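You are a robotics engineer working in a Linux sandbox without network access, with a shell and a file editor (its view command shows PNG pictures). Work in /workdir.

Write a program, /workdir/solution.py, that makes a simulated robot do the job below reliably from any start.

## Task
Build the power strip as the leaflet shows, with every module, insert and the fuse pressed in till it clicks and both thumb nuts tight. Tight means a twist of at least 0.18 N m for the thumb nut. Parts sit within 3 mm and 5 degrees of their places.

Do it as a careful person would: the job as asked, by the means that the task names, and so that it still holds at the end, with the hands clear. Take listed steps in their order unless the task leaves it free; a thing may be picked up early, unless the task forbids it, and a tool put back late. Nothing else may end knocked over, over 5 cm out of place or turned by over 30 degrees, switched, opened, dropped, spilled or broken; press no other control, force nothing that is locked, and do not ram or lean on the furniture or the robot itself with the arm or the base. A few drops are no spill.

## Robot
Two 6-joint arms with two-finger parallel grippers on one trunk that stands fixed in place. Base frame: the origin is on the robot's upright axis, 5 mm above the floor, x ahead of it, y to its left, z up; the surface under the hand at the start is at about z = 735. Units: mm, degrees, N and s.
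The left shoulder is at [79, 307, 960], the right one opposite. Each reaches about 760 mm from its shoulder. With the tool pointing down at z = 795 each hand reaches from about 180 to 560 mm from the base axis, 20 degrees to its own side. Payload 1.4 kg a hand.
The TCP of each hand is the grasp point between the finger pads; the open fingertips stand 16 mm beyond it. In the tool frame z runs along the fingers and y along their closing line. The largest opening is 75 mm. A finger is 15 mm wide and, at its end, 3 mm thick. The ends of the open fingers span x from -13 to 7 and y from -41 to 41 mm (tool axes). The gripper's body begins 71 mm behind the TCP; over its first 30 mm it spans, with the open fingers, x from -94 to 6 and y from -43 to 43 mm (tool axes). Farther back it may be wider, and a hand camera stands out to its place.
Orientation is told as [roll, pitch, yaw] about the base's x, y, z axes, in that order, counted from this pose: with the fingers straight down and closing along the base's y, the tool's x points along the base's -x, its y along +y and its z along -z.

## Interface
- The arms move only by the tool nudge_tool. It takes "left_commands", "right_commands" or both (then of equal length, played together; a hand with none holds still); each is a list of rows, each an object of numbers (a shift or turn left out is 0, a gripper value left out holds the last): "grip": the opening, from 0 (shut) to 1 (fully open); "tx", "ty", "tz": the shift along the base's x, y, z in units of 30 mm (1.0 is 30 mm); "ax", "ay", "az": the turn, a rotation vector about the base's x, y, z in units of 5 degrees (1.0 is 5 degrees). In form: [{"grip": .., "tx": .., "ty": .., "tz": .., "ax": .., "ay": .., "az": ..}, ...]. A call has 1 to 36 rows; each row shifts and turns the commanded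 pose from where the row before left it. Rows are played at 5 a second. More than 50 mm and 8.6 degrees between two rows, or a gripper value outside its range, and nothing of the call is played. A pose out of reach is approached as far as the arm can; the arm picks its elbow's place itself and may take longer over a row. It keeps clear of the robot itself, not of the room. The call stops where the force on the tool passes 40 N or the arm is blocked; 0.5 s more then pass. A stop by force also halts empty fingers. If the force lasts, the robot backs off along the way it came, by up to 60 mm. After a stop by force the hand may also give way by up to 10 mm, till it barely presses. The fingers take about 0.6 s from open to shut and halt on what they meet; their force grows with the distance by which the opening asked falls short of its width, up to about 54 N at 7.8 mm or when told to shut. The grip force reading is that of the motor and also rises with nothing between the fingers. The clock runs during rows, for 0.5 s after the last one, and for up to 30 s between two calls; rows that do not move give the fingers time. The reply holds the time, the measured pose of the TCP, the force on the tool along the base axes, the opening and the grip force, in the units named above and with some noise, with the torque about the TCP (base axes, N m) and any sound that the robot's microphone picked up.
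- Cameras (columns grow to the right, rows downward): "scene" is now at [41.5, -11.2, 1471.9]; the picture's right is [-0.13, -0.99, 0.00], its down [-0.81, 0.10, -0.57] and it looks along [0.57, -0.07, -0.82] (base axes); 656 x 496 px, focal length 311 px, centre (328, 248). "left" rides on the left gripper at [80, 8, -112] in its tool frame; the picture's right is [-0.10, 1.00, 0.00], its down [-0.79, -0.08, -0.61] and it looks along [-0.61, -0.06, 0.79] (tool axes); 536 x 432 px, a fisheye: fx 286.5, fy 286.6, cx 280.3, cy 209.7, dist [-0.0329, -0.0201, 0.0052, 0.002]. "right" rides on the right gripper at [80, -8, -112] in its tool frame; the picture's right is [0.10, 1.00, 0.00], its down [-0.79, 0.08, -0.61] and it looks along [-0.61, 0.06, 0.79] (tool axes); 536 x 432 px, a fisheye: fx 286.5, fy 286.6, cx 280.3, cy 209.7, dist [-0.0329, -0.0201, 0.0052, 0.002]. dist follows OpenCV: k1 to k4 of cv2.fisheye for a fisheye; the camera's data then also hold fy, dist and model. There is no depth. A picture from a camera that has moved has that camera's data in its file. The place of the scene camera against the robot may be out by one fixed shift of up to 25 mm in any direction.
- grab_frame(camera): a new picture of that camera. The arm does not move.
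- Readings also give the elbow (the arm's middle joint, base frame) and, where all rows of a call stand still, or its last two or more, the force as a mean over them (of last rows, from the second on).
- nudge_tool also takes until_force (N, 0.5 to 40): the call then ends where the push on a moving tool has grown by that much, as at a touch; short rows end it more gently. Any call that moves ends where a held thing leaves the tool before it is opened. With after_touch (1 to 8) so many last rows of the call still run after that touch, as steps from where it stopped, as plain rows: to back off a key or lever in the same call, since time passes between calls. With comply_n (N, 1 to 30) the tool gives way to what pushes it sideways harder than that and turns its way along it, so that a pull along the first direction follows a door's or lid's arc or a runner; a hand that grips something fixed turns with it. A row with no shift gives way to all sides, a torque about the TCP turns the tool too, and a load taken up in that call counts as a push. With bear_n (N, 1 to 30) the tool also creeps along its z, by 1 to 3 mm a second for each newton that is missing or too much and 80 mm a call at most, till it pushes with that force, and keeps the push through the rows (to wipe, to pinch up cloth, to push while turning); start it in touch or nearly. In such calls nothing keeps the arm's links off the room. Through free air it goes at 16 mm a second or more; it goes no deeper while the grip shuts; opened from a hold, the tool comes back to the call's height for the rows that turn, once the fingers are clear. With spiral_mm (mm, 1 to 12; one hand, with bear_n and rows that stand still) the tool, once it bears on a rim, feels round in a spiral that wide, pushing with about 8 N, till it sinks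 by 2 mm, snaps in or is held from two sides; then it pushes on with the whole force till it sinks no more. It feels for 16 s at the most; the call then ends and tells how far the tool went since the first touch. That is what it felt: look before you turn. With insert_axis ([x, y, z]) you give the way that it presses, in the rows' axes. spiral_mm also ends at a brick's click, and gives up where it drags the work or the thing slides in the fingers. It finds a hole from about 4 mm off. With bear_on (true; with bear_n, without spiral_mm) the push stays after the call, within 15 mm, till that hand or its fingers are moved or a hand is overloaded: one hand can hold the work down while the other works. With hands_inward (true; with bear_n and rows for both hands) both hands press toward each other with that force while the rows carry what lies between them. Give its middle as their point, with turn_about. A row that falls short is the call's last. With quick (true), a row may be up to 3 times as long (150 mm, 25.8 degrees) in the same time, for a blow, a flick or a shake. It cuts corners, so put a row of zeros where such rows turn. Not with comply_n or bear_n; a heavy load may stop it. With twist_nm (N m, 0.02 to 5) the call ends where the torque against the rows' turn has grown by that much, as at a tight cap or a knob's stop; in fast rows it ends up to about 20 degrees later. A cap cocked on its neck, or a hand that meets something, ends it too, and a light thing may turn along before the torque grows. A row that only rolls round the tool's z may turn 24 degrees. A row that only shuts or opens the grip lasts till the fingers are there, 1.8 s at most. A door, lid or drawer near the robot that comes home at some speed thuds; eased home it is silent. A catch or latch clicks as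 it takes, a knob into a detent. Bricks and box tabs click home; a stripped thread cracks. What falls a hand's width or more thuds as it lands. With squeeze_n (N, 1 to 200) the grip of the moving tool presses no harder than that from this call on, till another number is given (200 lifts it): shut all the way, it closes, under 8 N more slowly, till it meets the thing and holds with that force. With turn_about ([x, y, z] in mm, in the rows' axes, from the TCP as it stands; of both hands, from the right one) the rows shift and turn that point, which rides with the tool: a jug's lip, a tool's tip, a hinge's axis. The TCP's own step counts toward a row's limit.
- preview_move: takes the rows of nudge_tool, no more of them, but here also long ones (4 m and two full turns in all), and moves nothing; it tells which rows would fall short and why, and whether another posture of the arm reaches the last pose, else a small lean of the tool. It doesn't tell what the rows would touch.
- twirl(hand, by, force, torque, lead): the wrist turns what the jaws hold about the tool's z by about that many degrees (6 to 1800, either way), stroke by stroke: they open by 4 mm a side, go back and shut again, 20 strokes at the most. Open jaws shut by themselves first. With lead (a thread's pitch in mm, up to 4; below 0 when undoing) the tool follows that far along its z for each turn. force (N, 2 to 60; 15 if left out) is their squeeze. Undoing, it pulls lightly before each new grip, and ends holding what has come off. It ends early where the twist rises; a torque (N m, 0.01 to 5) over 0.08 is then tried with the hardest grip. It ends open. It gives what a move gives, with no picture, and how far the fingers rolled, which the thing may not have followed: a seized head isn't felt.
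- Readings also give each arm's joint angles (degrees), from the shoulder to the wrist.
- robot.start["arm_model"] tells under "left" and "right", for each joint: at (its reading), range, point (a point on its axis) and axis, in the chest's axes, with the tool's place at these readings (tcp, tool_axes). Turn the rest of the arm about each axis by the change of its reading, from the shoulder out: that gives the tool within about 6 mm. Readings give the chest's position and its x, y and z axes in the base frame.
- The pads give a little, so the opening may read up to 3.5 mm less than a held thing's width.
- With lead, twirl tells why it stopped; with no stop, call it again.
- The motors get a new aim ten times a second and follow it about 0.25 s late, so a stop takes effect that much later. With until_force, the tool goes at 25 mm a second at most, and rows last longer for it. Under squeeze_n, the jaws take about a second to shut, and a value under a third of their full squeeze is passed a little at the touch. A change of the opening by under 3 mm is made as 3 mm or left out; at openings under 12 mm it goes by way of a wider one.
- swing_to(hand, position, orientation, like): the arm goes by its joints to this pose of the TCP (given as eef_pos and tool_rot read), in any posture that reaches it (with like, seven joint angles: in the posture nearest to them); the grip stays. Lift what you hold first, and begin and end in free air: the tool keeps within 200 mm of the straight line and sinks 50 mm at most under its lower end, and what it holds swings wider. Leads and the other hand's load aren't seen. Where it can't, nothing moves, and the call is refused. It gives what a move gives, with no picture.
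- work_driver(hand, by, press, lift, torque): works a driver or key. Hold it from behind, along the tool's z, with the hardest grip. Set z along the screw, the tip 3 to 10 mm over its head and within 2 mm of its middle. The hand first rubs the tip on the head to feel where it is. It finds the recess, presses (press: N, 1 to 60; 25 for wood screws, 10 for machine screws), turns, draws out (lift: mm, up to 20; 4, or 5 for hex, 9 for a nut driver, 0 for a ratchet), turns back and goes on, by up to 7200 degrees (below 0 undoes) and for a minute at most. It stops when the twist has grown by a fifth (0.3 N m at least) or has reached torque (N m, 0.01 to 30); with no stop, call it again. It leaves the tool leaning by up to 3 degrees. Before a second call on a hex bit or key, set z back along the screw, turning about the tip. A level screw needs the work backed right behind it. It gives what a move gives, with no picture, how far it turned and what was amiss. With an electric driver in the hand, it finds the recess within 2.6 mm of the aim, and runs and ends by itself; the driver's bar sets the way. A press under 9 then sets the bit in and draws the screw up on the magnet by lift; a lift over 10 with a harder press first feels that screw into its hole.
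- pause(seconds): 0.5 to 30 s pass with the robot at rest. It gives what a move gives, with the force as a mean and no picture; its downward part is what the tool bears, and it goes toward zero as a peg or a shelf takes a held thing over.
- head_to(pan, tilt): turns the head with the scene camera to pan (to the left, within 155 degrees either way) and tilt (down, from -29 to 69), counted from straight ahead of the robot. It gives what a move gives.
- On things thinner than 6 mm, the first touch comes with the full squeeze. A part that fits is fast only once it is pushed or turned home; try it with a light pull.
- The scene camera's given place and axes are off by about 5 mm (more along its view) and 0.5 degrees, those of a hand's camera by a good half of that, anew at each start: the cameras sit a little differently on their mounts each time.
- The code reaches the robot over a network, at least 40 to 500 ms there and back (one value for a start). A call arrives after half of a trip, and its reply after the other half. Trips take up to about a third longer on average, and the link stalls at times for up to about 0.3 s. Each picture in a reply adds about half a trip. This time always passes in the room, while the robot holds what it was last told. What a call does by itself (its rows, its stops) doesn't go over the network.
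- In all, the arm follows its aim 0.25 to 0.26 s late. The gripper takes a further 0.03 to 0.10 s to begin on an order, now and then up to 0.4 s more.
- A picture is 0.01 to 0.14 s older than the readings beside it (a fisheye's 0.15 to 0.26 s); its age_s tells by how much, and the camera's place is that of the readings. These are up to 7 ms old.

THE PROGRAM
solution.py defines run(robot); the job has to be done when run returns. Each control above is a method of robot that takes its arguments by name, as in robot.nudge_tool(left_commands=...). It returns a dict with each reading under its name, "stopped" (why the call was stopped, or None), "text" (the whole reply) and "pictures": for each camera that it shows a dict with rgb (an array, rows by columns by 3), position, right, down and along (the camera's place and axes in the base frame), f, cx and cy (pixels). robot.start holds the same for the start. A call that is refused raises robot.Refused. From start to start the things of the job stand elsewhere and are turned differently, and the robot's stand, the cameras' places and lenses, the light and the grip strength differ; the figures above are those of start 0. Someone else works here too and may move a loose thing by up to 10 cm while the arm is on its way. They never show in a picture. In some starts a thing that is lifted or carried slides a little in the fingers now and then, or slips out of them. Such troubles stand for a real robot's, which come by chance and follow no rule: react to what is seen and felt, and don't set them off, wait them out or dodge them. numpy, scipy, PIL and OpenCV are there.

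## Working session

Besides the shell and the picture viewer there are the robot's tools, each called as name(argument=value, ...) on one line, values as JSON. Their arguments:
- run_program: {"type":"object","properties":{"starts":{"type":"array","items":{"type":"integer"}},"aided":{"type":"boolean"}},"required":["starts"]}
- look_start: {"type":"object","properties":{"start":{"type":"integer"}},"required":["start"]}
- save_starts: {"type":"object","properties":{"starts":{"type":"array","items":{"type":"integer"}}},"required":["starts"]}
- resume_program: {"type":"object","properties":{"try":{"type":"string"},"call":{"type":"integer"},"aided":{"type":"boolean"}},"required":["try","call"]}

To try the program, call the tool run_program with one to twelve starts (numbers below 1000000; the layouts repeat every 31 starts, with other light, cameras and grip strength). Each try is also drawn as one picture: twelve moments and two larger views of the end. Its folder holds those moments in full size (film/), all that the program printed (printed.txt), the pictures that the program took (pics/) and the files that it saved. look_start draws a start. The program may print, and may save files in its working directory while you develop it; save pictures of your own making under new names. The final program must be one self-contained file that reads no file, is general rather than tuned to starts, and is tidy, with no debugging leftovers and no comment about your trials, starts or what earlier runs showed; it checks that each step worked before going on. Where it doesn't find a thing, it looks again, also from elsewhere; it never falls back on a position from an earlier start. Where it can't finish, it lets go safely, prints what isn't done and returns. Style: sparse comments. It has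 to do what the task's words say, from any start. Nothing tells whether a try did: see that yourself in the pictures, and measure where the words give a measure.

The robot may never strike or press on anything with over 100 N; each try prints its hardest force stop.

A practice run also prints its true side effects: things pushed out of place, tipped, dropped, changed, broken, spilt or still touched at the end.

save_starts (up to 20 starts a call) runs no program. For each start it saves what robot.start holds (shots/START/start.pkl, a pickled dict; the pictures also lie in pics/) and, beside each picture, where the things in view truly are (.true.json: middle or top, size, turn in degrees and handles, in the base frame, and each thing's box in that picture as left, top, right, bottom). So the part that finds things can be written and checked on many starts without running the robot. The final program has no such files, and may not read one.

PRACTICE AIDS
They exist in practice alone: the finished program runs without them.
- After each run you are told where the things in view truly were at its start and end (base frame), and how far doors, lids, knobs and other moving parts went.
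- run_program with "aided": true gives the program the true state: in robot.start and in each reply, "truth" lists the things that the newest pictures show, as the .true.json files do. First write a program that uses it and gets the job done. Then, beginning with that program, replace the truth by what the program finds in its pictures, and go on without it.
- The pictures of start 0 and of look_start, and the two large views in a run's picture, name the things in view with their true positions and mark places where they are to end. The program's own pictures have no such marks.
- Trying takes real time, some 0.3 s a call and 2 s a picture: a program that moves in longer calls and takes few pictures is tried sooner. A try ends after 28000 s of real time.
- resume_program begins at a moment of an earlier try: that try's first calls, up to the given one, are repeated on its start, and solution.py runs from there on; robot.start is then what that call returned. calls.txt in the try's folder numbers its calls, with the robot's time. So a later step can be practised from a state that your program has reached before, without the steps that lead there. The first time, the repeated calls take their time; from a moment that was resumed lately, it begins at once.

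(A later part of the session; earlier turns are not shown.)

```bash
cd /workdir && cat src/g_find.py src/h_plan.py
```

```text
# ---------------------------------------------------------------- finding things

# Ranges of hue, saturation and brightness, with the table as white of brightness 1.
ANY_HUE = (-999, 999)
DARK, PALE = (ANY_HUE, (-1, 0.4), (-1, 0.56)), (ANY_HUE, (-1, 0.2), (0.55, 9))
LOOKS = {
    "channel": DARK, "fuse module": DARK, "nut": DARK, "charger": (ANY_HUE, (-1, 0.3), (0.36, 0.76)),
    "white module": PALE, "cover": PALE, "red module": ((-35, 20), (0.45, 2), (0.25, 9)),
    "data module": ((10, 75), (0.12, 0.55), (0.5, 9)), "end block": ((85, 180), (0.22, 2), (0.15, 9)),
    "blue insert": ((190, 250), (0.38, 2), (0.3, 9)), "yellow insert": ((30, 70), (0.55, 2), (0.45, 9)),
    "fuse": ((0, 40), (0.5, 2), (0.5, 9)),
}
FAINT = {"white module": 0.15, "charger": -0.15}    # these can look much like the table around them
CELL = 2.5
GRID = np.stack(np.meshgrid(np.arange(120, 900, CELL), np.arange(-750, 750, CELL), 0, indexing="ij"), -1)[:, :, 0]


def blur(image, sigma):
    return cv2.GaussianBlur(np.asarray(image, np.float32), (0, 0), sigma)


def opened(mask, width):
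    """The part of a mask on the grid that is at least so wide."""
    disc = cv2.getStructuringElement(cv2.MORPH_ELLIPSE, (int(width / CELL) | 1,) * 2)
    return cv2.morphologyEx(mask.astype(np.uint8), cv2.MORPH_OPEN, disc) > 0


class Search:
    """Looks in one view for things that are not yet known."""

    def __init__(self, belief, view):
        self.belief, self.view = belief, view
        belief.orient(view)
        self.pixels = np.stack(np.meshgrid(*(np.arange(n) for n in view.rgb.shape[1::-1])), -1)
        spots, grey = view.on_plane(self.pixels, belief.table), view.tones[..., 0]
        usable = view.shows(self.pixels, 2) & ~self.covered(view.screens, 9)
        near = usable & (norm(spots[..., :2] - [430, 0], axis=-1) < (700 if view.arm else 260))
        near = near if near.any() else usable.copy()
        near &= grey > 0.6 * np.percentile(grey[near], 95)
        low, high = np.percentile(grey[near], (40, 75))
        tint = blur(view.rgb, 0.7) / np.median(view.rgb[near & (grey >= low) & (grey <= high)], axis=0)
        rough = blur(np.hypot(*np.gradient(np.log(grey + 10))), 0.8)
        calm = rough < 1.2 * np.percentile(rough[near], 30) + 0.017
        plain = (usable & calm & (np.ptp(tint, axis=-1) < 0.12) & (np.abs(tint[..., 1] - 0.95) < 0.33))[..., None]
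        spread = 30 if view.arm else 12
        tint *= (blur(plain, spread)[..., None] + 0.01) / (blur(tint * plain, spread) + 0.01)
        self.hsv = cv2.cvtColor(tint.astype(np.float32), cv2.COLOR_RGB2HSV)
        self.usable, self.plain = usable, plain[..., 0]

    def covered(self, bodies, swell=3):
        """The pixels that show these bodies."""
        coarse = self.pixels[::2, ::2] + 0.5
        owner = cast(bodies, self.view.eye, self.view.rays(coarse).reshape(-1, 3))[3].reshape(coarse.shape[:2])
        mask = cv2.resize((owner >= 0).astype(np.uint8), self.pixels.shape[1::-1], interpolation=cv2.INTER_NEAREST)
        return cv2.dilate(mask, np.ones((swell, swell), np.uint8)) > 0

    def flat(self, image, height):
        """An image laid onto the grid, so high above the table."""
        uv = self.view.project(GRID + (self.belief.table + height) * UP)
        return sample(np.asarray(image, np.float32), uv) * self.view.shows(uv, 1)

    def likeness(self, kind):
        """For each pixel, from 0 to 1, how well it suits a kind of part."""
        low, high = np.array(LOOKS[kind], np.float32).T
        hsv = self.hsv.copy()
        hsv[..., 0] = (hsv[..., 0] + 60) % 360 - 60
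        return np.clip(np.minimum(hsv - low, high - hsv) / [10, 0.08, 0.06] + 0.5, 0, 1).prod(-1) * (1 - self.plain * (LOOKS[kind] is PALE))

    def leads(self, kind, most=5):
        """Likely places (x, y, yaw, score) for a kind of part, the best first."""
        self.belief.orient(self.view)
        length, width, height = extent(kind) * self.belief.scale
        long = length > 100
        level, free = min(height, width) / 2 - 12 * (kind == "channel"), self.usable & ~self.covered(self.belief.bodies(), 5)
        image, seen, plain = (self.flat(mask * free, level) for mask in (self.likeness(kind), 1, self.plain))
        if long:
            u, v = np.mgrid[-90:91, -90:91] * CELL
            yaws, responses = np.arange(0, 180, 3), []
            for c, s in zip(np.cos(np.radians(yaws)), np.sin(np.radians(yaws))):
                outside = np.maximum(np.abs(c * u + s * v) - length / 2, np.abs(c * v - s * u) - width / 2 - 3)
                core, ring = (outside < 0) & (outside > -20), (outside > 4) & (outside < 16)
                responses.append(cv2.filter2D(image, -1, core / core.sum() - ring / ring.sum()))
            response, yaw = np.max(responses, 0), yaws[np.argmax(responses, 0)]
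        else:
            sigma = 0.5 * (length * width * height) ** (1 / 3) / CELL
            (xx, xy), (_, yy) = (np.gradient(slope) for slope in np.gradient(blur(image, sigma) * -sigma ** 2))
            response, yaw = (xx + yy) / 2 - np.hypot((xx - yy) / 2, xy), 0 * xx
            response *= np.clip(5 * (blur(plain, 22) + 0.02) / (blur(seen, 22) + 0.03) - 0.5, 0, 1)
        response /= 1 + (norm(GRID - [430, 0, 0], axis=-1) / (400 if long else 900)) ** 2
        response *= np.hypot(GRID[..., 0] - 60, np.abs(GRID[..., 1]) - 300) < 790
        peaks = (response == ndimage.maximum_filter(response, int(width / CELL) + 4)) & (response > 0.05)
        found = np.c_[GRID[peaks][:, :2], yaw[peaks], response[peaks]]
        return found[np.argsort(-found[:, 3])[:most]]

    def best_fit(self, body, others, poses, span=0):
        """Tries a body at all these poses, each slid by up to span; gives the fit that explains most edges."""
        prior = stiffness([8, 8, 0.5, 0.3, 0.3, 15] if self.view.arm else [15, 15, 4, 0.2, 0.2, 5])
        if span:
            swept = sorted((sweep(self.view, body.at(pose), span, others) for pose in poses), key=lambda found: -found[1])
            poses = [pose for pose, _ in swept[:4]]
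        return max((refine(self.view, body.at(pose), prior, others) for pose in poses), key=lambda fit: fit.merit)

    def match(self, kind, poses, span=0):
        """The best fit of a part at one of these poses or their lookalikes, with its colouring."""
        belief = self.belief
        body, others = Body(SHAPES[kind], None, belief.scale), belief.bodies()
        poses = lookalikes(kind, belief.scale, self.best_fit(body, others, poses, span).pose)
        fit = self.best_fit(body, others, [resting(kind, belief.scale, pose, belief.table) for pose in poses])
        fit.colour = self.colouring(kind, fit.pose) if fit.share > 0.5 else 0
        return fit

    def identify(self, kind, lead, rest):
        """The best fit of a part that lies near a lead in this way."""
        length, width, _ = extent(kind)
        if length > 100:
            ways = [shift(x, 0, 0) @ turn(2, yaw) for x in (-44, 0, 44) for yaw in (-2, 0, 2)]
        else:
            ways = turn(2, range(0, 180 if kind not in ROUND else 360 if abs(rest[2, 2]) < 0.9 else 1, 12))
        return self.match(kind, shift(*lead[:2], self.belief.table) @ turn(2, lead[2]) @ ways @ rest, 5 + width / 3)

    def convinces(self, kind, fit, least):
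        """Whether a fit has this share of its edges and the right colour, and no other module's face fits there better."""
        corners = apply(fit.pose, Body(SHAPES[kind], None, self.belief.scale).corners())
        if fit.share < least - 0.12 * (kind == "cover") or fit.colour < FAINT.get(kind, 0.3):
            return False
        for other in set(MODULES) - {kind} if kind in MODULES and fit.pose[2, 2] > 0.9 else ():
            rival = self.match(other, [fit.pose])
            if rival.share - fit.share > 0.1 * (fit.colour - rival.colour) + 0.3 * (1 - rival.count / fit.count):
                return False
        return self.view.shows(self.view.project(corners)).mean() > 0.85

    def colouring(self, kind, pose):
        """How much more a part's colour shows inside its outline than just around it."""
        body = Body(SHAPES[kind][:1 if kind == "fuse" else None], pose, self.belief.scale)
        free, like = self.usable & ~self.covered(self.belief.bodies()), self.likeness(kind)
        inside = self.covered([body], 1)
        away = ndimage.distance_transform_edt(~inside)
        inner, outer = like[inside & free], like[(away > 2) & (away < 7) & free]
        return inner.sum() / (len(inner) + 1) - outer.sum() / (len(outer) + 1)

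    def leaflet(self, channel):
        """The pose of the leaflet, which stands somewhere behind the channel."""
        yaw = wrap(bearing(channel[:3, 0]) + 90, 180) - 90
        poses = [shift(channel[:3, 3]) @ turn(2, yaw) @ shift(x, y, 0) @ turn(2, skew) @ turn(0, LEAFLET_LEAN)
                 for x in (-120, 0, 120) for y in (100, 220) for skew in range(-20, 21, 4)]
        return self.best_fit(Body(SHAPES["leaflet"], None), self.belief.bodies(), poses, 65)

    def ground(self):
        """The cells of the grid that this view shows as bare table, as something unknown, and at all."""
        away = GRID + self.belief.table * UP - self.view.eye
        shown = (self.flat(self.usable, 0) > 0.9) & (norm(away[..., :2], axis=-1) < -1.5 * away[..., 2])
        free = shown & (self.flat(self.covered(self.belief.bodies(), 11), 0) < 0.1)
        bare = opened((self.flat(self.plain, 0) > 0.5) | ~free, 12)
        return free & bare, free & ~bare, shown


# ---------------------------------------------------------------- planning of grasps and regrasps

HOVER = 45.0        # height from which a hand looks and comes straight down
SPARE = 16.0        # by how much the open fingers are wider than what they take
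BITE = 4.5          # how far the fingertips reach past the point that they hold
MOST_FORCE = 36.0
YAWS = turn(2, np.arange(0, 360, 15))
GRIP_HEIGHT = {"end block": 22, "blue insert": 21, "yellow insert": 21, "fuse": 26.5, "nut": 9.5, "cover": 10}


def grasps(kind, scale):
    """Tool poses in the part's frame, with the width between the fingers and a cost for holding it badly."""
    size, height = extent(kind) * scale, GRIP_HEIGHT.get(kind, 26) * scale
    pads, tips = [(0, 16 - BITE, 0), (3.5, 12.5, 0.6), (-2.5, 12.5, 0.6)], [(5, 14, 1.5), (-4, 14, 1.5)]
    if size[1] > 30:
        pads, tips = pads[:1], [(0, 22, 1.5), (7, 24, 3), (-6, 24, 3)]
    ways = [(shift(0, 0, height), size[1], 0, pads), (shift(0, 0, size[2] / 2) @ turn(0, 90), size[2], 2, pads + tips)]
    if kind == "cover":
        ways = [(shift(x, 0, height), size[1], 0, [*pads, (0, 15, 1)]) for x in np.linspace(-1, 1, 5) * (STUD_X * scale - 76)]
    elif kind not in ROUND:
        ways.append((shift(0, 0, height) @ turn(2, 90), size[0], 0.5, pads))
        ways += [(shift(0, 0, height - 4) @ turn(2, 90 * i), size[1 - i], 0.5, tips) for i in (0, 1)]
    found = [(frame @ turn(2, flip) @ turn(1, tilt) @ DOWN @ shift(-x, 0, -z), width, cost + extra)
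             for frame, width, cost, spots in ways for x, z, extra in spots for flip in (0, 180) for tilt in range(-180, 180, 6)]
    holds, widths, costs = (np.array(column) for column in zip(*found))
    blind = (kind == "cover") & (holds[:, 0, 3] * holds[:, 1, 1] > -55)     # the camera has neither end near it
    return holds, widths, costs + 6 * blind


def hand_points():
    """Points on the hand's skin for shut fingers; for each, which way it moves as they open."""
    points = []
    for z in (16, 13, 9, 5, 0, -5, -11, -18, -26, -34, -42, -50, -63):
        back, thick = np.interp(z, (-50, -33, 16), (-94, -54, -6)), np.interp(z, (-50, -9, 16), (30, 7, 2.5))
        for side in (-1, 1):
            points += [(x, side * (thick + SPARE / 2), z, side) for x in np.linspace(back, 7, 3 + int((7 - back) / 25))]
            points += [(x, side * y, z, side) for x in (back, 7) for y in (0, thick / 2 + SPARE / 4)]
    points += [(x, y, -63, 0) for x in (-94, -60, -26, 7) for y in (-40, -13, 13, 40)]
    points += [(x, y, z, 0) for x, z in ((86, -106), (99, -120), (86, -134), (45, -118)) for y in (-20, 20)]
    points += [(-44 + r * np.cos(a), r * np.sin(a), z, 0) for r, z in ((45, -90), (32, -125), (50, -166), (45, -210))
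               for a in np.arange(8) * np.pi / 4]
    return np.array(points)


HAND = hand_points()


def skin(tools, widths):
    points = HAND[:, :3] @ tools[:, :3, :3].transpose(0, 2, 1) + tools[:, None, :3, 3]
    return points + (np.reshape(widths, (-1, 1)) / 2 * HAND[:, 3])[..., None] * tools[:, None, :3, 1]


def off_trunk(points):
    """How far a set of points keeps off the beam and the arms' bases."""
    x, y, z = np.moveaxis(points, -1, 0)
    return np.minimum(np.maximum(x - 150, z - 895), np.maximum(np.hypot(x - 60, np.abs(y) - 300) - 63, z - 1050)).min(-1)


class Relief:
    """The heights of all that stands on the table, swollen by several margins."""
    CORNER, CELLS, CELL, MARGINS = np.array([-100, -900]), (550, 900), 2.0, (1, 4, 8, 14)
    BARE, VOID, CLUTTER = -99, -20, 48

    def __init__(self, table, ground, lumps):
        """The ground holds heights on the grid. Each lump is a set of points whose hull reaches down to the table."""
        warp = np.c_[np.eye(2) * CELL, (GRID[0, 0, :2] - self.CORNER)[::-1]] / self.CELL
        ground = cv2.warpAffine(ground, warp, self.CELLS[::-1], flags=cv2.INTER_NEAREST, borderValue=self.VOID)
        self.table, heights = table, np.zeros(self.CELLS, np.float32)
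        beam = np.array([(x, y, 890) for x in (-100, 146) for y in (-900, 900)])
        bases = [shoulder(side) + 60 * turn(2, np.arange(0, 360, 30))[:, :3, 0] + 90 * UP for side in (-1, 1)]
        for lump in sorted([beam, *bases, *lumps], key=lambda points: points[:, 2].max()):
            hull = cv2.convexHull(((lump[:, :2] - self.CORNER) / self.CELL * 16)[:, ::-1].astype(np.int32))
            cv2.fillConvexPoly(heights, hull, float(lump[:, 2].max()), shift=4)
        heights = np.maximum(heights, ground + np.float32(table))
        discs = [cv2.getStructuringElement(cv2.MORPH_ELLIPSE, (int(m / self.CELL) * 2 + 1,) * 2) for m in self.MARGINS]
        self.maps = np.stack([cv2.dilate(heights, disc) + m for disc, m in zip(discs, self.MARGINS)], -1)
        self.room = cv2.distanceTransform((heights < table + self.BARE + 1).astype(np.uint8), cv2.DIST_L2, 5) * self.CELL

    def cell(self, points):
        index = np.clip(np.round((points[..., :2] - self.CORNER) / self.CELL).astype(int), 0, np.array(self.CELLS) - 1)
        return index[..., 0], index[..., 1]

    def clearance(self, tools, points):
        """How high a set of points that rides with the tool stays over everything, at each tool pose."""
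        points = points @ tools[:, :3, :3].transpose(0, 2, 1) + tools[:, None, :3, 3]
        return (points[..., 2] - np.maximum(self.maps[self.cell(points)][..., -1], self.table + 30)).min(1)

    def crowding(self, tools, widths):
        """A cost for how near the hand comes to things at each tool pose; infinite where it would touch."""
        points = skin(tools, widths)
        broken, tip = (points[..., 2:] < self.maps[self.cell(points)]).sum(-1), HAND[:, 2] > -30
        over = points[..., 2] - self.table
        cost = np.array([0, 0.05, 0.3, 1.2, np.inf])[broken[:, tip].max(1)]
        cost += np.array([0, 0.7, 3, np.inf, np.inf])[broken[:, ~tip].max(1)]
        return cost + pinch(over[:, tip].min(1), 1.2, 3) / 3 + pinch(over[:, ~tip].min(1), 5, 15)


def pinch(room, least, ample):
    """A cost that grows as some room shrinks from ample to the least that will do."""
    return np.where(room < least, np.inf, 3 * np.clip((ample - room) / (ample - least), 0, 1) ** 2)


@dataclass
class Move:
    arm: Arm
    grasp: np.ndarray    # the tool's pose in the part's frame
    width: float
    skew: float
    target: np.ndarray   # where the part goes
    final: bool
    cost: float


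class Planner:
    def __init__(self, belief, arms, relief):
        self.belief, self.arms, self.relief = belief, arms, relief

    def effort(self, arm, tools, widths, force=0.0):
        """A cost for working at each tool pose, coming from above and pressing down; infinite where it can't be."""
        q, above = (inverse(arm.side, raised(tools, height)) for height in (0, HOVER))
        lean = np.degrees(np.arccos(np.clip(-tools[:, 2, 2], -1, 1)))
        cost = (lean / 45) ** 2 + (q[:, 4] / 70) ** 2 + (q[:, 5] / 200) ** 2 + pinch(q[:, 2], 0, 70)
        cost += pinch(room_of(q), 1, 12) / 2 + pinch(room_of(above), -1, 4) / 3
        for i in np.array_split(np.flatnonzero(cost < np.inf), 1 + len(cost) // 2000):
            cost[i] += self.relief.crowding(tools[i], np.broadcast_to(widths, len(cost))[i])
            i = i[cost[i] < np.inf]
            read = self.belief.readings(arm, q[i], rounds=2)
            cost[i] += pinch(room_of(read), 2.5, 12) / 2 + pinch(room_of(read + above[i] - q[i]), -2, 4) / 3
            cost[i] += pinch(off_trunk(skin(frames(arm.side, read)[-1], np.broadcast_to(widths, len(cost))[i])), 6, 20)
            if force:
                cost[i] += pinch(room_of(read + strain(arm.side, q[i], 12 * UP, -force * UP)), -1, 4)
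        return cost

    def chart(self, poses, holds, widths, force=0.0):
        """The effort for each pose of a part, each arm and each grasp."""
        costs = np.full((len(poses), len(self.arms), len(holds)), np.inf, np.float32)
        ups = np.array(poses)[:, 2, :3]
        i, j = np.nonzero((np.abs(ups @ holds[:, :3, 1].T) < 0.17) & (ups @ holds[:, :3, 2].T < -0.42))
        for k, arm in enumerate(self.arms):
            costs[i, k, j] = self.effort(arm, np.array(poses)[i] @ holds[j], widths[j], force)
        return costs

    def first_move(self, part, goals, force, banned):
        """The first of the moves that best take a part to a goal, by way of free spots if need be.

        Each goal is a pose with a cost."""
        kind, scale, pose = part.kind, self.belief.scale, self.belief.pose(part)
        holds, widths, flaws = grasps(kind, scale)
        targets = np.concatenate([goal @ twins(kind) for goal, _ in goals])
        to_go, finals = np.repeat([cost for _, cost in goals], len(twins(kind))), len(targets)
        places, toll = self.chart(targets, holds, widths, force), flaws + 5

        def best(skew=0):
            """With a skew the fingers close askew, which only does for moving the part as it lies."""
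            askew = moved(pose, np.r_[0, 0, 0, skew * UP], middle_of(kind, scale, pose))
            spins = inv(pose) @ askew @ twins(kind)[:None if kind in ROUND else 1]
            picks = self.chart(pose @ spins, holds, widths + abs(skew) / 3)
            for arm, tool in banned:
                alike = np.einsum("ijab,ab->ij", (pose @ spins[:, None] @ holds)[..., :3, :3], tool[:3, :3]) > 2.985
                picks[:, self.arms.index(arm)][alike] += 8
            barred = (np.arange(len(targets)) < finals) | (targets[:, 2, 2] - pose[2, 2] > 0.5)
            onward = places + np.where(barred & bool(skew), np.inf, to_go)[:, None, None]
            total = picks + toll + onward.min(0) + abs(skew) / 2
            spin, arm, hold = np.unravel_index(total.argmin(), total.shape)
            target = onward[:, arm, hold].argmin()
            return Move(self.arms[arm], spins[spin] @ holds[hold], widths[hold] + abs(skew) / 3, abs(skew),
                        targets[target] @ inv(spins[spin]), target < finals, total.min())

        moves = [best()]
        if moves[0].cost > 11:
            lean = angle(pose[2, :3], UP)
            ways = [rest for rest in rests(kind, scale) if lean > 135 or min(angle(rest[2, :3], up) for up in (UP, pose[2, :3])) < 20]
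            stages, risk = self.stages(kind, ways)
            staged = self.chart(stages, holds, widths)
            targets, places, to_go = np.r_[targets, stages], np.r_[places, staged], np.r_[to_go, np.full(len(stages), np.inf)]
            for _ in range(4):
                left = (staged + toll + (places + to_go[:, None, None]).min(0)).min((1, 2)).reshape(-1, len(YAWS))
                free = (kind in ROUND) & (np.abs(stages[::len(YAWS), 2, 2:3]) > 0.9)
                to_go[finals:] = np.where(free, left.min(1, keepdims=True), left).ravel() + risk
            moves = [best(skew) for skew in (0, -12, 12, -24, 24)[:1 if kind == "cover" else None]]
        return min(moves, key=lambda move: move.cost)

    def stages(self, kind, ways):
        """Poses in which a part can be left at some well spread free spots, and a cost for each."""
        places = np.array(list(itertools.product(range(200, 640, 10), range(-450, 450, 10))), float)
        merit = 3 * np.minimum(self.relief.room[self.relief.cell(places)], 60) - 0.1 * norm(places - [380, 0], axis=1)
        spots, apart = [], np.full(len(places), 150.0)
        for _ in range(12):
            spots.append(places[(merit + apart).argmax()])
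            apart = np.minimum(apart, norm(places - spots[-1], axis=1))
        stages = np.concatenate([shift(*spot, self.belief.table) @ YAWS @ rest for rest in ways for spot in spots])
        length, width, height = extent(kind) * self.belief.scale
        spine = np.array([(x, 0, height / 2, 1) for x in np.linspace(-1, 1, 9) * (length - width) / 2])
        room = self.relief.room[self.relief.cell(spine @ stages.transpose(0, 2, 1))].min(1) - np.hypot(width, height) / 2
        return stages, pinch(room, 6, 45) + (kind == "fuse") * stages[:, 2, 2] * 4
```

```bash
cd /workdir && cat src/e_arm.py src/f_belief.py
```

```text
# ---------------------------------------------------------------- arms

LINKS = [((0, 0, 0), 2), ((20, 0, 0), 1), ((0, 0, 264), 1), ((-60, 0, 245), 1), ((0, 0, 74), 0), ((0, 0, 0), 2)]
TCP = np.array([44, 0, 166.4])
LOWEST, HIGHEST = np.array([-125, -75, 22, -88, -87, -117]), np.array([125, 110, 174, 88, 87, 117])
SPRING = np.radians([80, 80, 80, 10, 10, 10])   # N m per degree between a joint and its aim
MASSES = [(1.5, (0, 0, 130)), (1.0, (-50, 0, 120)), (0.45, (0, 0, 55)), (0.35, (0, 0, 5)), (0.6, (5, 0, 70))]
DOWN = np.diag([-1.0, 1, -1, 1])
OPEN = 75.0


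def shoulder(side):
    return np.array([60.0, 300 * side, 960])


def frames(side, q):
    """The frames of the base, the six links and the tool."""
    chain = [shift(shoulder(side))]
    for (link, axis), a in zip(LINKS, np.transpose(q)):
        chain.append(chain[-1] @ shift(link) @ turn(axis, a))
    return chain + [chain[-1] @ shift(TCP)]


def room_of(q):
    """By how many degrees joint angles keep off the joints' ends."""
    return np.minimum(q - LOWEST, HIGHEST - q).min(-1)


def inverse(side, T):
    """Joint angles for one tool pose or many."""
    R = T[..., :3, :3]
    w = T[..., :3, 3] - R @ TCP - shoulder(side)
    swing = np.arctan2(w[..., 1], w[..., 0])
    c, s = np.cos(swing)[..., None], np.sin(swing)[..., None]
    out, left = c * R[..., 0, :] + s * R[..., 1, :], c * R[..., 1, :] - s * R[..., 0, :]
    pitch = np.arctan2(out[..., 2], R[..., 2, 2]) % (2 * np.pi)
    r, z = np.hypot(w[..., 0], w[..., 1]) - 20 - 74 * np.sin(pitch), w[..., 2] - 74 * np.cos(pitch)
    upper, fore = 264, np.hypot(60, 245)
    cosine = (r * r + z * z - upper ** 2 - fore ** 2) / (2 * upper * fore)
    bend = np.arccos(np.clip(cosine, -1, 1))
    lift = np.arctan2(r, z) - np.arctan2(fore * np.sin(bend), upper + fore * np.cos(bend))
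    elbow = bend + np.arctan2(60, 245)
    return np.degrees(np.stack([swing, lift, elbow, pitch - lift - elbow, np.arcsin(np.clip(-left[..., 2], -1, 1)),
                                np.arctan2(left[..., 0], left[..., 1])], -1))


def jacobian(side, q, point):
    """The step of a point, given in the tool frame, for one degree of each joint."""
    chain = frames(side, q)
    point = chain[-1][..., :3, :] @ np.r_[point, 1]
    columns = [(np.radians(np.cross(frame[..., :3, axis], point - frame[..., :3, 3])), frame[..., :3, axis])
               for frame, (_, axis) in zip(chain[1:], LINKS)]
    return np.stack([np.concatenate(column, -1) for column in columns], -1)


def strain(side, q, point, force):
    """How far the joints' aims have to lie beyond q to exert a force at a point of the tool."""
    return np.degrees(force) / 1000 @ jacobian(side, q, point)[..., :3, :] / SPRING


def weight(side, q):
    """The torque of gravity on each joint."""
    chain = frames(side, q)[1:]
    spots = [(mass, frame[..., :3, :] @ np.r_[spot, 1]) for (mass, spot), frame in zip(MASSES, chain[1:])]
    levers = [sum(mass * (spot - frame[..., :3, 3]) for mass, spot in spots[max(i - 1, 0):]) for i, frame in enumerate(chain)]
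    return np.stack([np.cross(lever, frame[..., :3, axis])[..., 2] for lever, frame, (_, axis) in zip(levers, chain, LINKS)], -1) / 102


def drag(side, q):
    """The degrees by which friction keeps each joint behind its aim."""
    return np.array([0.21, 0.15, 0.15, 0.33, 0.38, 0.34]) + np.repeat([0.066, 0.3], 3) * np.abs(weight(side, q))


def line(A, B, stride):
    """Poses from A (left out) to B, about so many millimetres apart."""
    step = offset(A, B)
    n = int(np.ceil(max(norm(step[:3]), 4 * norm(step[3:]), 1e-3) / stride))
    return [moved(A, step * (i + 1) / n) for i in range(n)]


class Trouble(Exception):
    """Something has failed that another attempt may put right."""


class Arm:
    """Moves one arm in terms of its own readings, making up for the friction in its joints."""

    def __init__(self, robot, name):
        self.robot, self.name, self.side = robot, name, 1 if name == "left" else -1
        self.clicked, self.bias = False, 0
        self.read(robot.start)
        self.aim = self.q

    def read(self, reply):
        pose = shift(reply[self.name + "_eef_pos"])
        pose[:3, :3] = Rotation.from_euler("xyz", reply[self.name + "_tool_rot"], degrees=True).as_matrix()
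        self.reply, self.pose = reply, pose @ DOWN
        self.q, self.gap = inverse(self.side, self.pose), reply[self.name + "_finger_gap"]
        self.force, self.twist = norm(reply[self.name + "_force"]), reply[self.name + "_ft_torque"][2]
        self.clicked |= any(sound in str(reply.get("heard")) for sound in ("snap", "click"))

    def play(self, aims=(), gap=None, rest=0, **options):
        """Sends the joints' aims, one to a row."""
        rows = []
        for aim in np.clip(np.reshape(aims, (-1, 6)), LOWEST, HIGHEST):
            for n in itertools.count(1):
                poses = frames(self.side, np.linspace(self.aim, aim, n + 1))[-1]
                poses[:, :3, 3] = poses[:, :3, 3].round(1)   # the robot takes shifts in tenths of a millimetre
                steps = np.array([offset(a, b) for a, b in zip(poses, poses[1:])])
                if norm(steps[:, :3], axis=1).max() < 48 and norm(steps[:, 3:], axis=1).max() < 8.4:
                    break
            rows += [dict(zip(("tx", "ty", "tz", "ax", "ay", "az"), map(float, step / [30, 30, 30, 5, 5, 5])))
                     for step in steps]
            self.aim = aim
        rows += [{} for _ in range(rest)]
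        if gap is not None:
            rows[0]["grip"] = float(np.clip(gap / OPEN, 0, 1))
        for first in range(0, len(rows), 36):
            try:
                self.read(self.robot.nudge_tool(**{self.name + "_commands": rows[first:first + 36]}, **options))
                complaint = self.reply["stopped"] or [self.reply[key] for key in self.reply if "out of reach" in key]
            except self.robot.Refused as refusal:
                complaint = f"refused: {refusal}"
            if complaint:
                self.reset_aim()
                raise Trouble(f"the {self.name} arm stopped short: {complaint}")

    def reset_aim(self):
        """After a stop the robot's aim is unknown; a swing to where the hand is makes it known again."""
        pose = {"position": self.reply[self.name + "_eef_pos"], "orientation": self.reply[self.name + "_tool_rot"]}
        self.aim = self.q
        with contextlib.suppress(self.robot.Refused):
            self.read(self.robot.swing_to(hand=self.name, **pose))

    def follow(self, path, **options):
        """Goes along joint angles, of which the first are the present ones, with each aim ahead by its joint's drag."""
        self.play(path[1:] + drag(self.side, path[1:]) * np.tanh(25 * len(path) * np.diff(path, axis=0)), **options)

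    def relax(self):
        self.play(np.linspace(self.aim, self.q, 4)[1:])


# ---------------------------------------------------------------- what is known, as one Kalman filter

# What sets an arm's true joint angles apart from its readings, each with its usual value and deviation.
FLAWS = {
    "zeros": (0, [2, 0.5, 0.5, 3.5, 2.2, 2]),
    "base": ([0, 0, 0, 0, -0.7, 0], [4, 3, 3.5, 0.3, 0.25, 0.5]),
    "cap": (8.6, [0.6]),    # the most by which the base's flaw shows in a joint
    "flex": ([0.04, 0.035, 0.03, 0.32, 0.45, 0.45], [0.02, 0.015, 0.015, 0.1, 0.12, 0.15]),     # degrees per N m
    "play": ([0.17, 0.09, 0.09, 0.08, 0.12, 0.04], [0.03] * 6),
    "drift": (0, [0.45, 0.45, 0.45, 0.08, 0.08, 0.08]),
    "mount": (0, [2.5, 2.5, 2.5, 0.3, 0.3, 0.3]),
}
OFFSETTING = np.zeros((6, 6))   # the base's flaw tends to make up for the zeros
OFFSETTING[[0, 2, 1, 5, 5], [3, 3, 4, 4, 0]] = 3.6, -1, 1.3, 0.3, -1
SLIDE = np.array([2, 0.1, 2, 0.3, 4, 0.3])     # the ways in which a part can move between the fingers
LYING = np.array([3, 3, 0.02, 0.02, 0.02, 3])  # and on the table


@dataclass(eq=False)
class Part:
    kind: str
    local: np.ndarray = None    # pose on its carrier
    carrier: object = None      # an arm, another part, or None for the table
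    slots: slice = None
    unsure: bool = False        # it may lie the other way round


class Belief:
    """Estimates the arms' flaws, the cameras' mounts, the table's height, the kit's scale and the parts' poses."""

    def __init__(self, start, arms):
        self.x, self.P, self.parts = np.zeros(0), np.zeros((0, 0)), []
        self.slots = {"table": self.add([10], 738), "scale": self.add([0.05], 1), "scene": self.add([14] * 3 + [0.5] * 3)}
        self.mounts, self.postures = {}, {arm: arm.q for arm in arms}
        for arm in arms:
            self.mounts[arm] = inv(arm.pose) @ View.given_pose(start["pictures"][arm.name])
            self.slots[arm] = {name: self.add(sigmas, usual) for name, (usual, sigmas) in FLAWS.items()}

    def add(self, sigmas, values=0):
        first = len(self.x)
        self.x = np.r_[self.x, np.zeros(len(sigmas)) + values]
        self.P = block_diag(self.P, np.diag(np.square(sigmas)))
        return slice(first, len(self.x))

    @property
    def table(self):
        return self.x[self.slots["table"]][0]

    @property
    def scale(self):
        return self.x[self.slots["scale"]][0]

    def error(self, arm, q, ahead=0):
        """How far the true joint angles lie from readings, with the aims so far ahead; and the terms that make it up."""
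        zeros, base, cap, flex, play = (self.x[slots] for slots in list(self.slots[arm].values())[:5])
        load = weight(arm.side, q) - SPRING * ahead
        slack = np.tanh(load / 0.15)
        J = jacobian(arm.side, q, np.zeros(3))
        J[..., :3, :] += np.radians(np.cross(J[..., 3:, :], (shoulder(arm.side) - frames(arm.side, q)[-1][..., :3, 3])[..., None], axis=-2))
        gain = np.linalg.inv(J)
        bend = gain @ (base + OFFSETTING @ zeros)
        share = np.minimum(1, cap / np.abs(bend).max(-1, keepdims=True))
        return zeros + share * bend + flex * load + play * slack, (gain, bend, share, load, slack)

    def tool(self, arm, q=None, ahead=0):
        """A tool's true pose and its derivatives by the state: now, or at other readings."""
        q, ahead = (arm.q, arm.aim - arm.q) if q is None else (q, ahead)
        error, (gain, bend, share, load, slack) = self.error(arm, q, ahead)
        j = np.abs(bend).argmax()
        capped = (share < 1) * bend[:, None] / bend[j]
        gain = share * (gain - capped * gain[j])
        slots, J, joints = self.slots[arm], np.zeros((6, len(self.x))), jacobian(arm.side, q + error, np.zeros(3))
        for name, slope in zip(FLAWS, (np.eye(6) + gain @ OFFSETTING, gain, capped * np.sign(bend[j]), np.diag(load), np.diag(slack))):
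            J[:, slots[name]] = joints @ slope
        J[:, slots["drift"]] = np.eye(6)
        return moved(frames(arm.side, q + error)[-1], self.x[slots["drift"]]), J

    def joints(self, arm, goal, ahead=0):
        """The readings at which the tool truly has this pose."""
        return self.readings(arm, inverse(arm.side, moved(goal, -self.x[self.slots[arm]["drift"]])), ahead)

    def readings(self, arm, true, ahead=0, rounds=6):
        q = true
        for _ in range(rounds):
            q = true - self.error(arm, np.clip(q, LOWEST, HIGHEST), ahead)[0]
        return q

    def camera(self, view):
        if view.arm is None:
            J = np.zeros((6, len(self.x)))
            J[:, self.slots["scene"]] = np.eye(6)
            return moved(view.given, self.x[self.slots["scene"]]), J
        (tool, J), slots = self.tool(view.arm), self.slots[view.arm]["mount"]
        pose = tool @ moved(self.mounts[view.arm], self.x[slots])
        J = carried(J, tool[:3, 3], pose[:3, 3])
        J[:, slots] = np.kron(np.eye(2), tool[:3, :3])
        return pose, J

    def base(self, carrier):
        """A carrier's pose, its derivatives, and along which axes places on it grow with the kit's scale."""
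        if isinstance(carrier, Arm):
            return *self.tool(carrier), np.zeros(3)
        if carrier is not None:
            return *self.place(carrier), np.ones(3)
        J = np.zeros((6, len(self.x)))
        J[2, self.slots["table"]] = 1
        return shift(0, 0, self.table), J, UP

    def place(self, part):
        base, J, grows = self.base(part.carrier)
        reach = part.local[:3, 3] * grows
        pose = base @ shift(reach * (self.scale - 1)) @ part.local
        J = carried(J, base[:3, 3], pose[:3, 3])
        J[:3, self.slots["scale"]] += (base[:3, :3] @ reach)[:, None]
        if part.slots:
            J[:, part.slots] = np.kron(np.eye(2), base[:3, :3])
        return pose, J

    def pose(self, part):
        return self.place(part)[0]

    def body(self, part):
        solids = finger_solids(part.carrier.gap) if part.kind == "fingers" else SHAPES[part.kind]
        return Body(solids, self.pose(part), 1.0 if part.kind in UNSCALED else self.scale)

    def bodies(self, *without):
        return [self.body(part) for part in self.parts if part not in without]

    def assembly(self, part):
        """A part's body with all that it carries, and the bodies of everything else."""
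        body, riders = self.body(part), [each for each in self.parts if each.carrier is part]
        body.riders = [self.body(each) for each in riders]
        return body, self.bodies(part, *riders)

    def put(self, part, carrier, pose, sigmas):
        """Starts a part's estimate afresh at a pose in the room; the doubts are along the carrier's axes."""
        if part.slots is None:
            part.slots = self.add(sigmas)
        if part not in self.parts:
            self.parts.append(part)
        base, _, grows = self.base(carrier)
        part.carrier, part.local = carrier, inv(base) @ pose
        part.local[:3, 3] /= 1 + grows * (self.scale - 1)
        self.P[part.slots], self.P[:, part.slots] = 0, 0
        self.P[part.slots, part.slots] = np.diag(np.square(sigmas))

    def forget(self, part):
        self.parts = [each for each in self.parts if each is not part]

    def age(self, arm):
        """What the arm's model leaves unexplained changes as the arm moves on, most of all when it is stretched."""
        slots, kept = self.slots[arm]["drift"], np.exp(-np.sqrt(np.abs(arm.q - self.postures[arm]).max() / 60))
        gain, bend = self.error(arm, arm.q)[1][:2]
        stretch = np.clip((np.abs(bend) + 5 * norm(gain[:, :3], axis=1)).max() / FLAWS["cap"][0] - 0.8, 0, 1)
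        self.x[slots] *= kept
        self.P[slots] *= kept
        self.P[:, slots] *= kept
        self.P[slots, slots] += np.diag(FLAWS["drift"][1] + stretch * np.array([5, 5, 1.5, 0, 0, 0.4])) ** 2 * (1 - kept ** 2)
        self.postures[arm] = arm.q

    def orient(self, view):
        """Brings a view's pose up to date and gives its derivatives."""
        view.pose, J = self.camera(view)
        view.screens = [self.body(Part("fingers", np.eye(4), view.arm))] if view.arm else []
        return J

    def expect(self, view, part):
        """The derivatives of where a part seems to be in a view."""
        Jc, (pose, J) = self.orient(view), self.place(part)
        H = J - carried(Jc, view.eye, pose[:3, 3])
        if part.kind == "fingers":
            view.screens = []
        if part.kind not in UNSCALED:
            H[:3, self.slots["scale"]] -= (pose[:3, 3] - view.eye)[:, None] / self.scale
        return H

    def measure(self, view, part, least, doubts=()):
        """Fits a part where it is expected and, if this share of its edges is there, learns from the fit.

        Unless it fits well, the doubts are added, and stay if they make it fit clearly better."""
        H, (body, others), best = self.expect(view, part), self.assembly(part), None
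        for factor, handicap in ((0, 0), (1, 0.05), (4, 0.08)):
            P = self.P.copy()
            for slots, sigmas in doubts:
                P[slots, slots] += np.diag(sigmas) ** 2 * factor ** 2
            S = H @ P @ H.T + np.diag([0.05] * 3 + [0.02] * 3) ** 2
            fit = locate(view, body, S, others)
            step = offset(body.pose, fit.pose)
            score = fit.share - handicap - (step @ np.linalg.solve(S, step) > 40)
            if not best or score > best[0]:
                best = score, fit, P, S, step
            if score > least + 0.1 or not doubts or fit.expected < (150 if part.kind == "channel" else 15):
                break
        score, fit, P, S, step = best
        fit.good = score >= least
        if fit.good:
            link = P @ H.T
            self.x += link @ np.linalg.solve(S, step)
            P -= link @ np.linalg.solve(np.eye(6) + fit.info @ S, fit.info) @ link.T
            self.P = (P + P.T) / 2
            for each in self.parts:
                each.local, self.x[each.slots] = moved(each.local, self.x[each.slots]), 0
        return fit

    def anchor(self, view, channel, least=0.66):
        """Learns from the channel, even if it has been shoved or the arm is far off. Each part on it blurs the fit."""
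        doubts = [(self.slots[view.arm][name], factor * np.array(FLAWS[name][1]))
                  for name, factor in (("zeros", 0.05), ("base", 0.12), ("drift", 4))]
        least -= 0.01 * sum(part.carrier is channel for part in self.parts)
        return self.measure(view, channel, least, [*doubts, (channel.slots, [2, 2, 0, 0, 0, 0.7])])

    def verify(self, view, part):
        """Learns from a part, even if it has slid a little."""
        lying = [(part.slots, LYING * (part.carrier is None)), (self.slots[view.arm]["drift"], [0.7, 0.7, 1.5, 0, 0, 0])]
        return self.measure(view, part, 0.62, [(part.slots, SLIDE)] if part.carrier is view.arm else lying)

    def review(self, view, part):
        """Lays a part on the table another way round if it then fits better; gives by how much the best way wins."""
        self.orient(view)
        (body, others), prior = self.assembly(part), stiffness([3, 3, 1, 0.3, 0.3, 2])
        fits = [refine(view, body.at(resting(part.kind, self.scale, pose, self.table)), prior, others, (4, 2))
                for pose in lookalikes(part.kind, self.scale, body.pose, part.unsure)]
        *_, second, best = sorted([Fit(None, 99), *fits], key=lambda fit: fit.merit)
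        if best.merit > fits[0].merit + 2 + 0.03 * min(best.expected, 120) and best.share > 0.6:
            self.put(part, None, resting(part.kind, self.scale, best.pose, self.table), LYING)
            self.measure(view, part, 0.6)
        return best.merit - second.merit
```

```bash
cd /workdir && export OMP_NUM_THREADS=1 && python3 dev/lg.py 040_64 190 330 | cut -c1-190 | head -70; grep -n charger runs/040_start64/ident.txt | head -40 | cut -c1-170
```

```text
 s2[.3 -.4 .2] 196L[-.4 .2 13] F10[-1 -1.2 6.5] F13[-1.3 -.6 2.5] *snap* F16[-1.4 .3 -2.4] 205 admit (1) [.1 .1 -.4 0 0 0] [-.2 -1.3 1.3] 0
== 205 white 546s
205 take charger left at [498 367 732] w 48.5 lean 30 -> 30 [433 -141 738] final 6.9 @209 cha .69 153 [.3 .4 .4] s1[-1 .3 -.8]
TROUBLE 214 the left arm stopped short: stopped in row 7 (left hand): the held thing left the tool 214 recover 221 seek charger
TROUBLE 274 no hand can look at [ 660. -110.  748.] @282 cha .72 99 [.3 -1.1 -.3]
TROUBLE 294 the charger isn't to be found 294 recover 301 seek charger
15:54 charger 0.15 0.14 0.00 n98 rest0 [164.5 161.3 753.5] ('end block', 242)
16:54 charger 0.11 0.22 0.00 n136 rest0 [408.8 209.9 753.5] ('mains module', 8)
17:54 charger 0.09 0.26 0.00 n48 rest0 [608.7 120.0 753.5] ('data insert', 91)
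26:57 charger 0.23 0.24 0.00 n81 rest0 [615.1 99.8 753.5] ('data insert', 96)
27:57 charger 0.17 0.13 0.00 n73 rest0 [742.6 100.6 753.5] ('data insert', 198)
28:57 charger 0.16 0.43 0.00 n58 rest0 [514.1 342.9 753.5] ('charger module', 28)
31:57 nut 0.25 0.38 0.00 n46 rest0 [503.4 334.2 742.1] ('charger module', 34)
37:60 charger 0.21 0.14 0.00 n35 rest0 [777.1 55.4 753.5] ('data insert', 254)
38:60 charger 0.19 0.84 -0.07 n131 rest0 [498.9 367.3 753.5] ('charger module', 2)
49:70 nut 0.06 0.37 0.00 n45 rest0 [601.6 426.8 742.0] ('charger module', 121)
50:70 nut 0.05 0.25 0.00 n43 rest0 [603.3 473.5 742.0] ('charger module', 151)
95:223 charger 0.12 0.45 0.00 n65 rest0 [541.8 447.1 751.7] ('charger module', 95)
96:223 charger 0.12 0.44 0.00 n66 rest90 [538.5 442.2 757.6] ('charger module', 89)
97:223 charger 0.12 0.44 0.00 n60 rest90 [543.3 447.8 756.5] ('charger module', 96)
98:223 charger 0.12 0.44 0.00 n60 rest90 [543.3 447.8 756.5] ('charger module', 96)
99:223 charger 0.12 0.44 0.00 n66 rest90 [538.5 442.2 757.6] ('charger module', 89)
100:223 charger 0.12 0.50 0.00 n57 rest180 [541.8 447.2 751.7] ('charger module', 95)
101:226 charger 0.13 0.14 0.00 n70 rest0 [176.4 424.6 751.7] ('data module', 231)
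102:226 charger 0.13 0.20 0.00 n81 rest90 [179.0 415.6 756.5] ('data module', 225)
103:226 charger 0.13 0.26 0.00 n62 rest90 [179.0 415.2 756.5] ('data module', 225)
104:226 charger 0.13 0.19 0.00 n57 rest90 [179.7 427.8 757.6] ('data module', 229)
105:226 charger 0.13 0.26 0.00 n62 rest90 [180.3 415.7 757.6] ('data module', 224)
106:226 charger 0.13 0.17 0.00 n59 rest180 [174.8 429.3 751.7] ('data module', 234)
107:226 charger 0.09 0.35 0.00 n118 rest0 [535.6 447.6 751.7] ('charger module', 92)
108:226 charger 0.09 0.41 0.00 n97 rest90 [532.2 447.7 757.6] ('charger module', 91)
109:226 charger 0.09 0.41 0.00 n97 rest90 [532.2 447.7 757.6] ('charger module', 91)
110:226 charger 0.09 0.41 0.00 n97 rest90 [532.2 447.7 757.6] ('charger module', 91)
111:226 charger 0.09 0.41 0.00 n97 rest90 [532.2 447.7 757.6] ('charger module', 91)
112:226 charger 0.09 0.45 0.00 n94 rest180 [530.7 447.8 751.7] ('charger module', 91)
113:226 charger 0.05 0.17 0.00 n113 rest0 [401.2 341.3 751.7] ('data module', 14)
114:226 charger 0.05 0.38 0.00 n74 rest90 [399.4 341.1 756.5] ('data module', 13)
115:226 charger 0.05 0.50 0.00 n76 rest90 [398.6 340.7 756.5] ('data module', 12)
116:226 charger 0.05 0.39 0.00 n95 rest90 [406.7 339.5 757.6] ('data module', 19)
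117:226 charger 0.05 0.35 0.00 n93 rest90 [401.1 348.6 757.6] ('data module', 19)
118:226 charger 0.05 0.27 0.00 n94 rest180 [401.8 344.6 751.7] ('data module', 16)
119:232 charger 0.17 0.10 0.00 n100 rest0 [758.2 60.3 751.7] ('data insert', 237)
120:232 charger 0.17 0.10 0.00 n103 rest90 [754.6 60.8 756.5] ('data insert', 235)
121:232 charger 0.17 0.10 0.00 n99 rest90 [754.2 65.4 756.5] ('data insert', 231)
122:232 charger 0.17 0.06 0.00 n79 rest90 [750.9 56.5 757.6] ('data insert', 236)
123:232 charger 0.17 0.11 0.00 n96 rest90 [750.9 55.4 757.6] ('data insert', 237)
```

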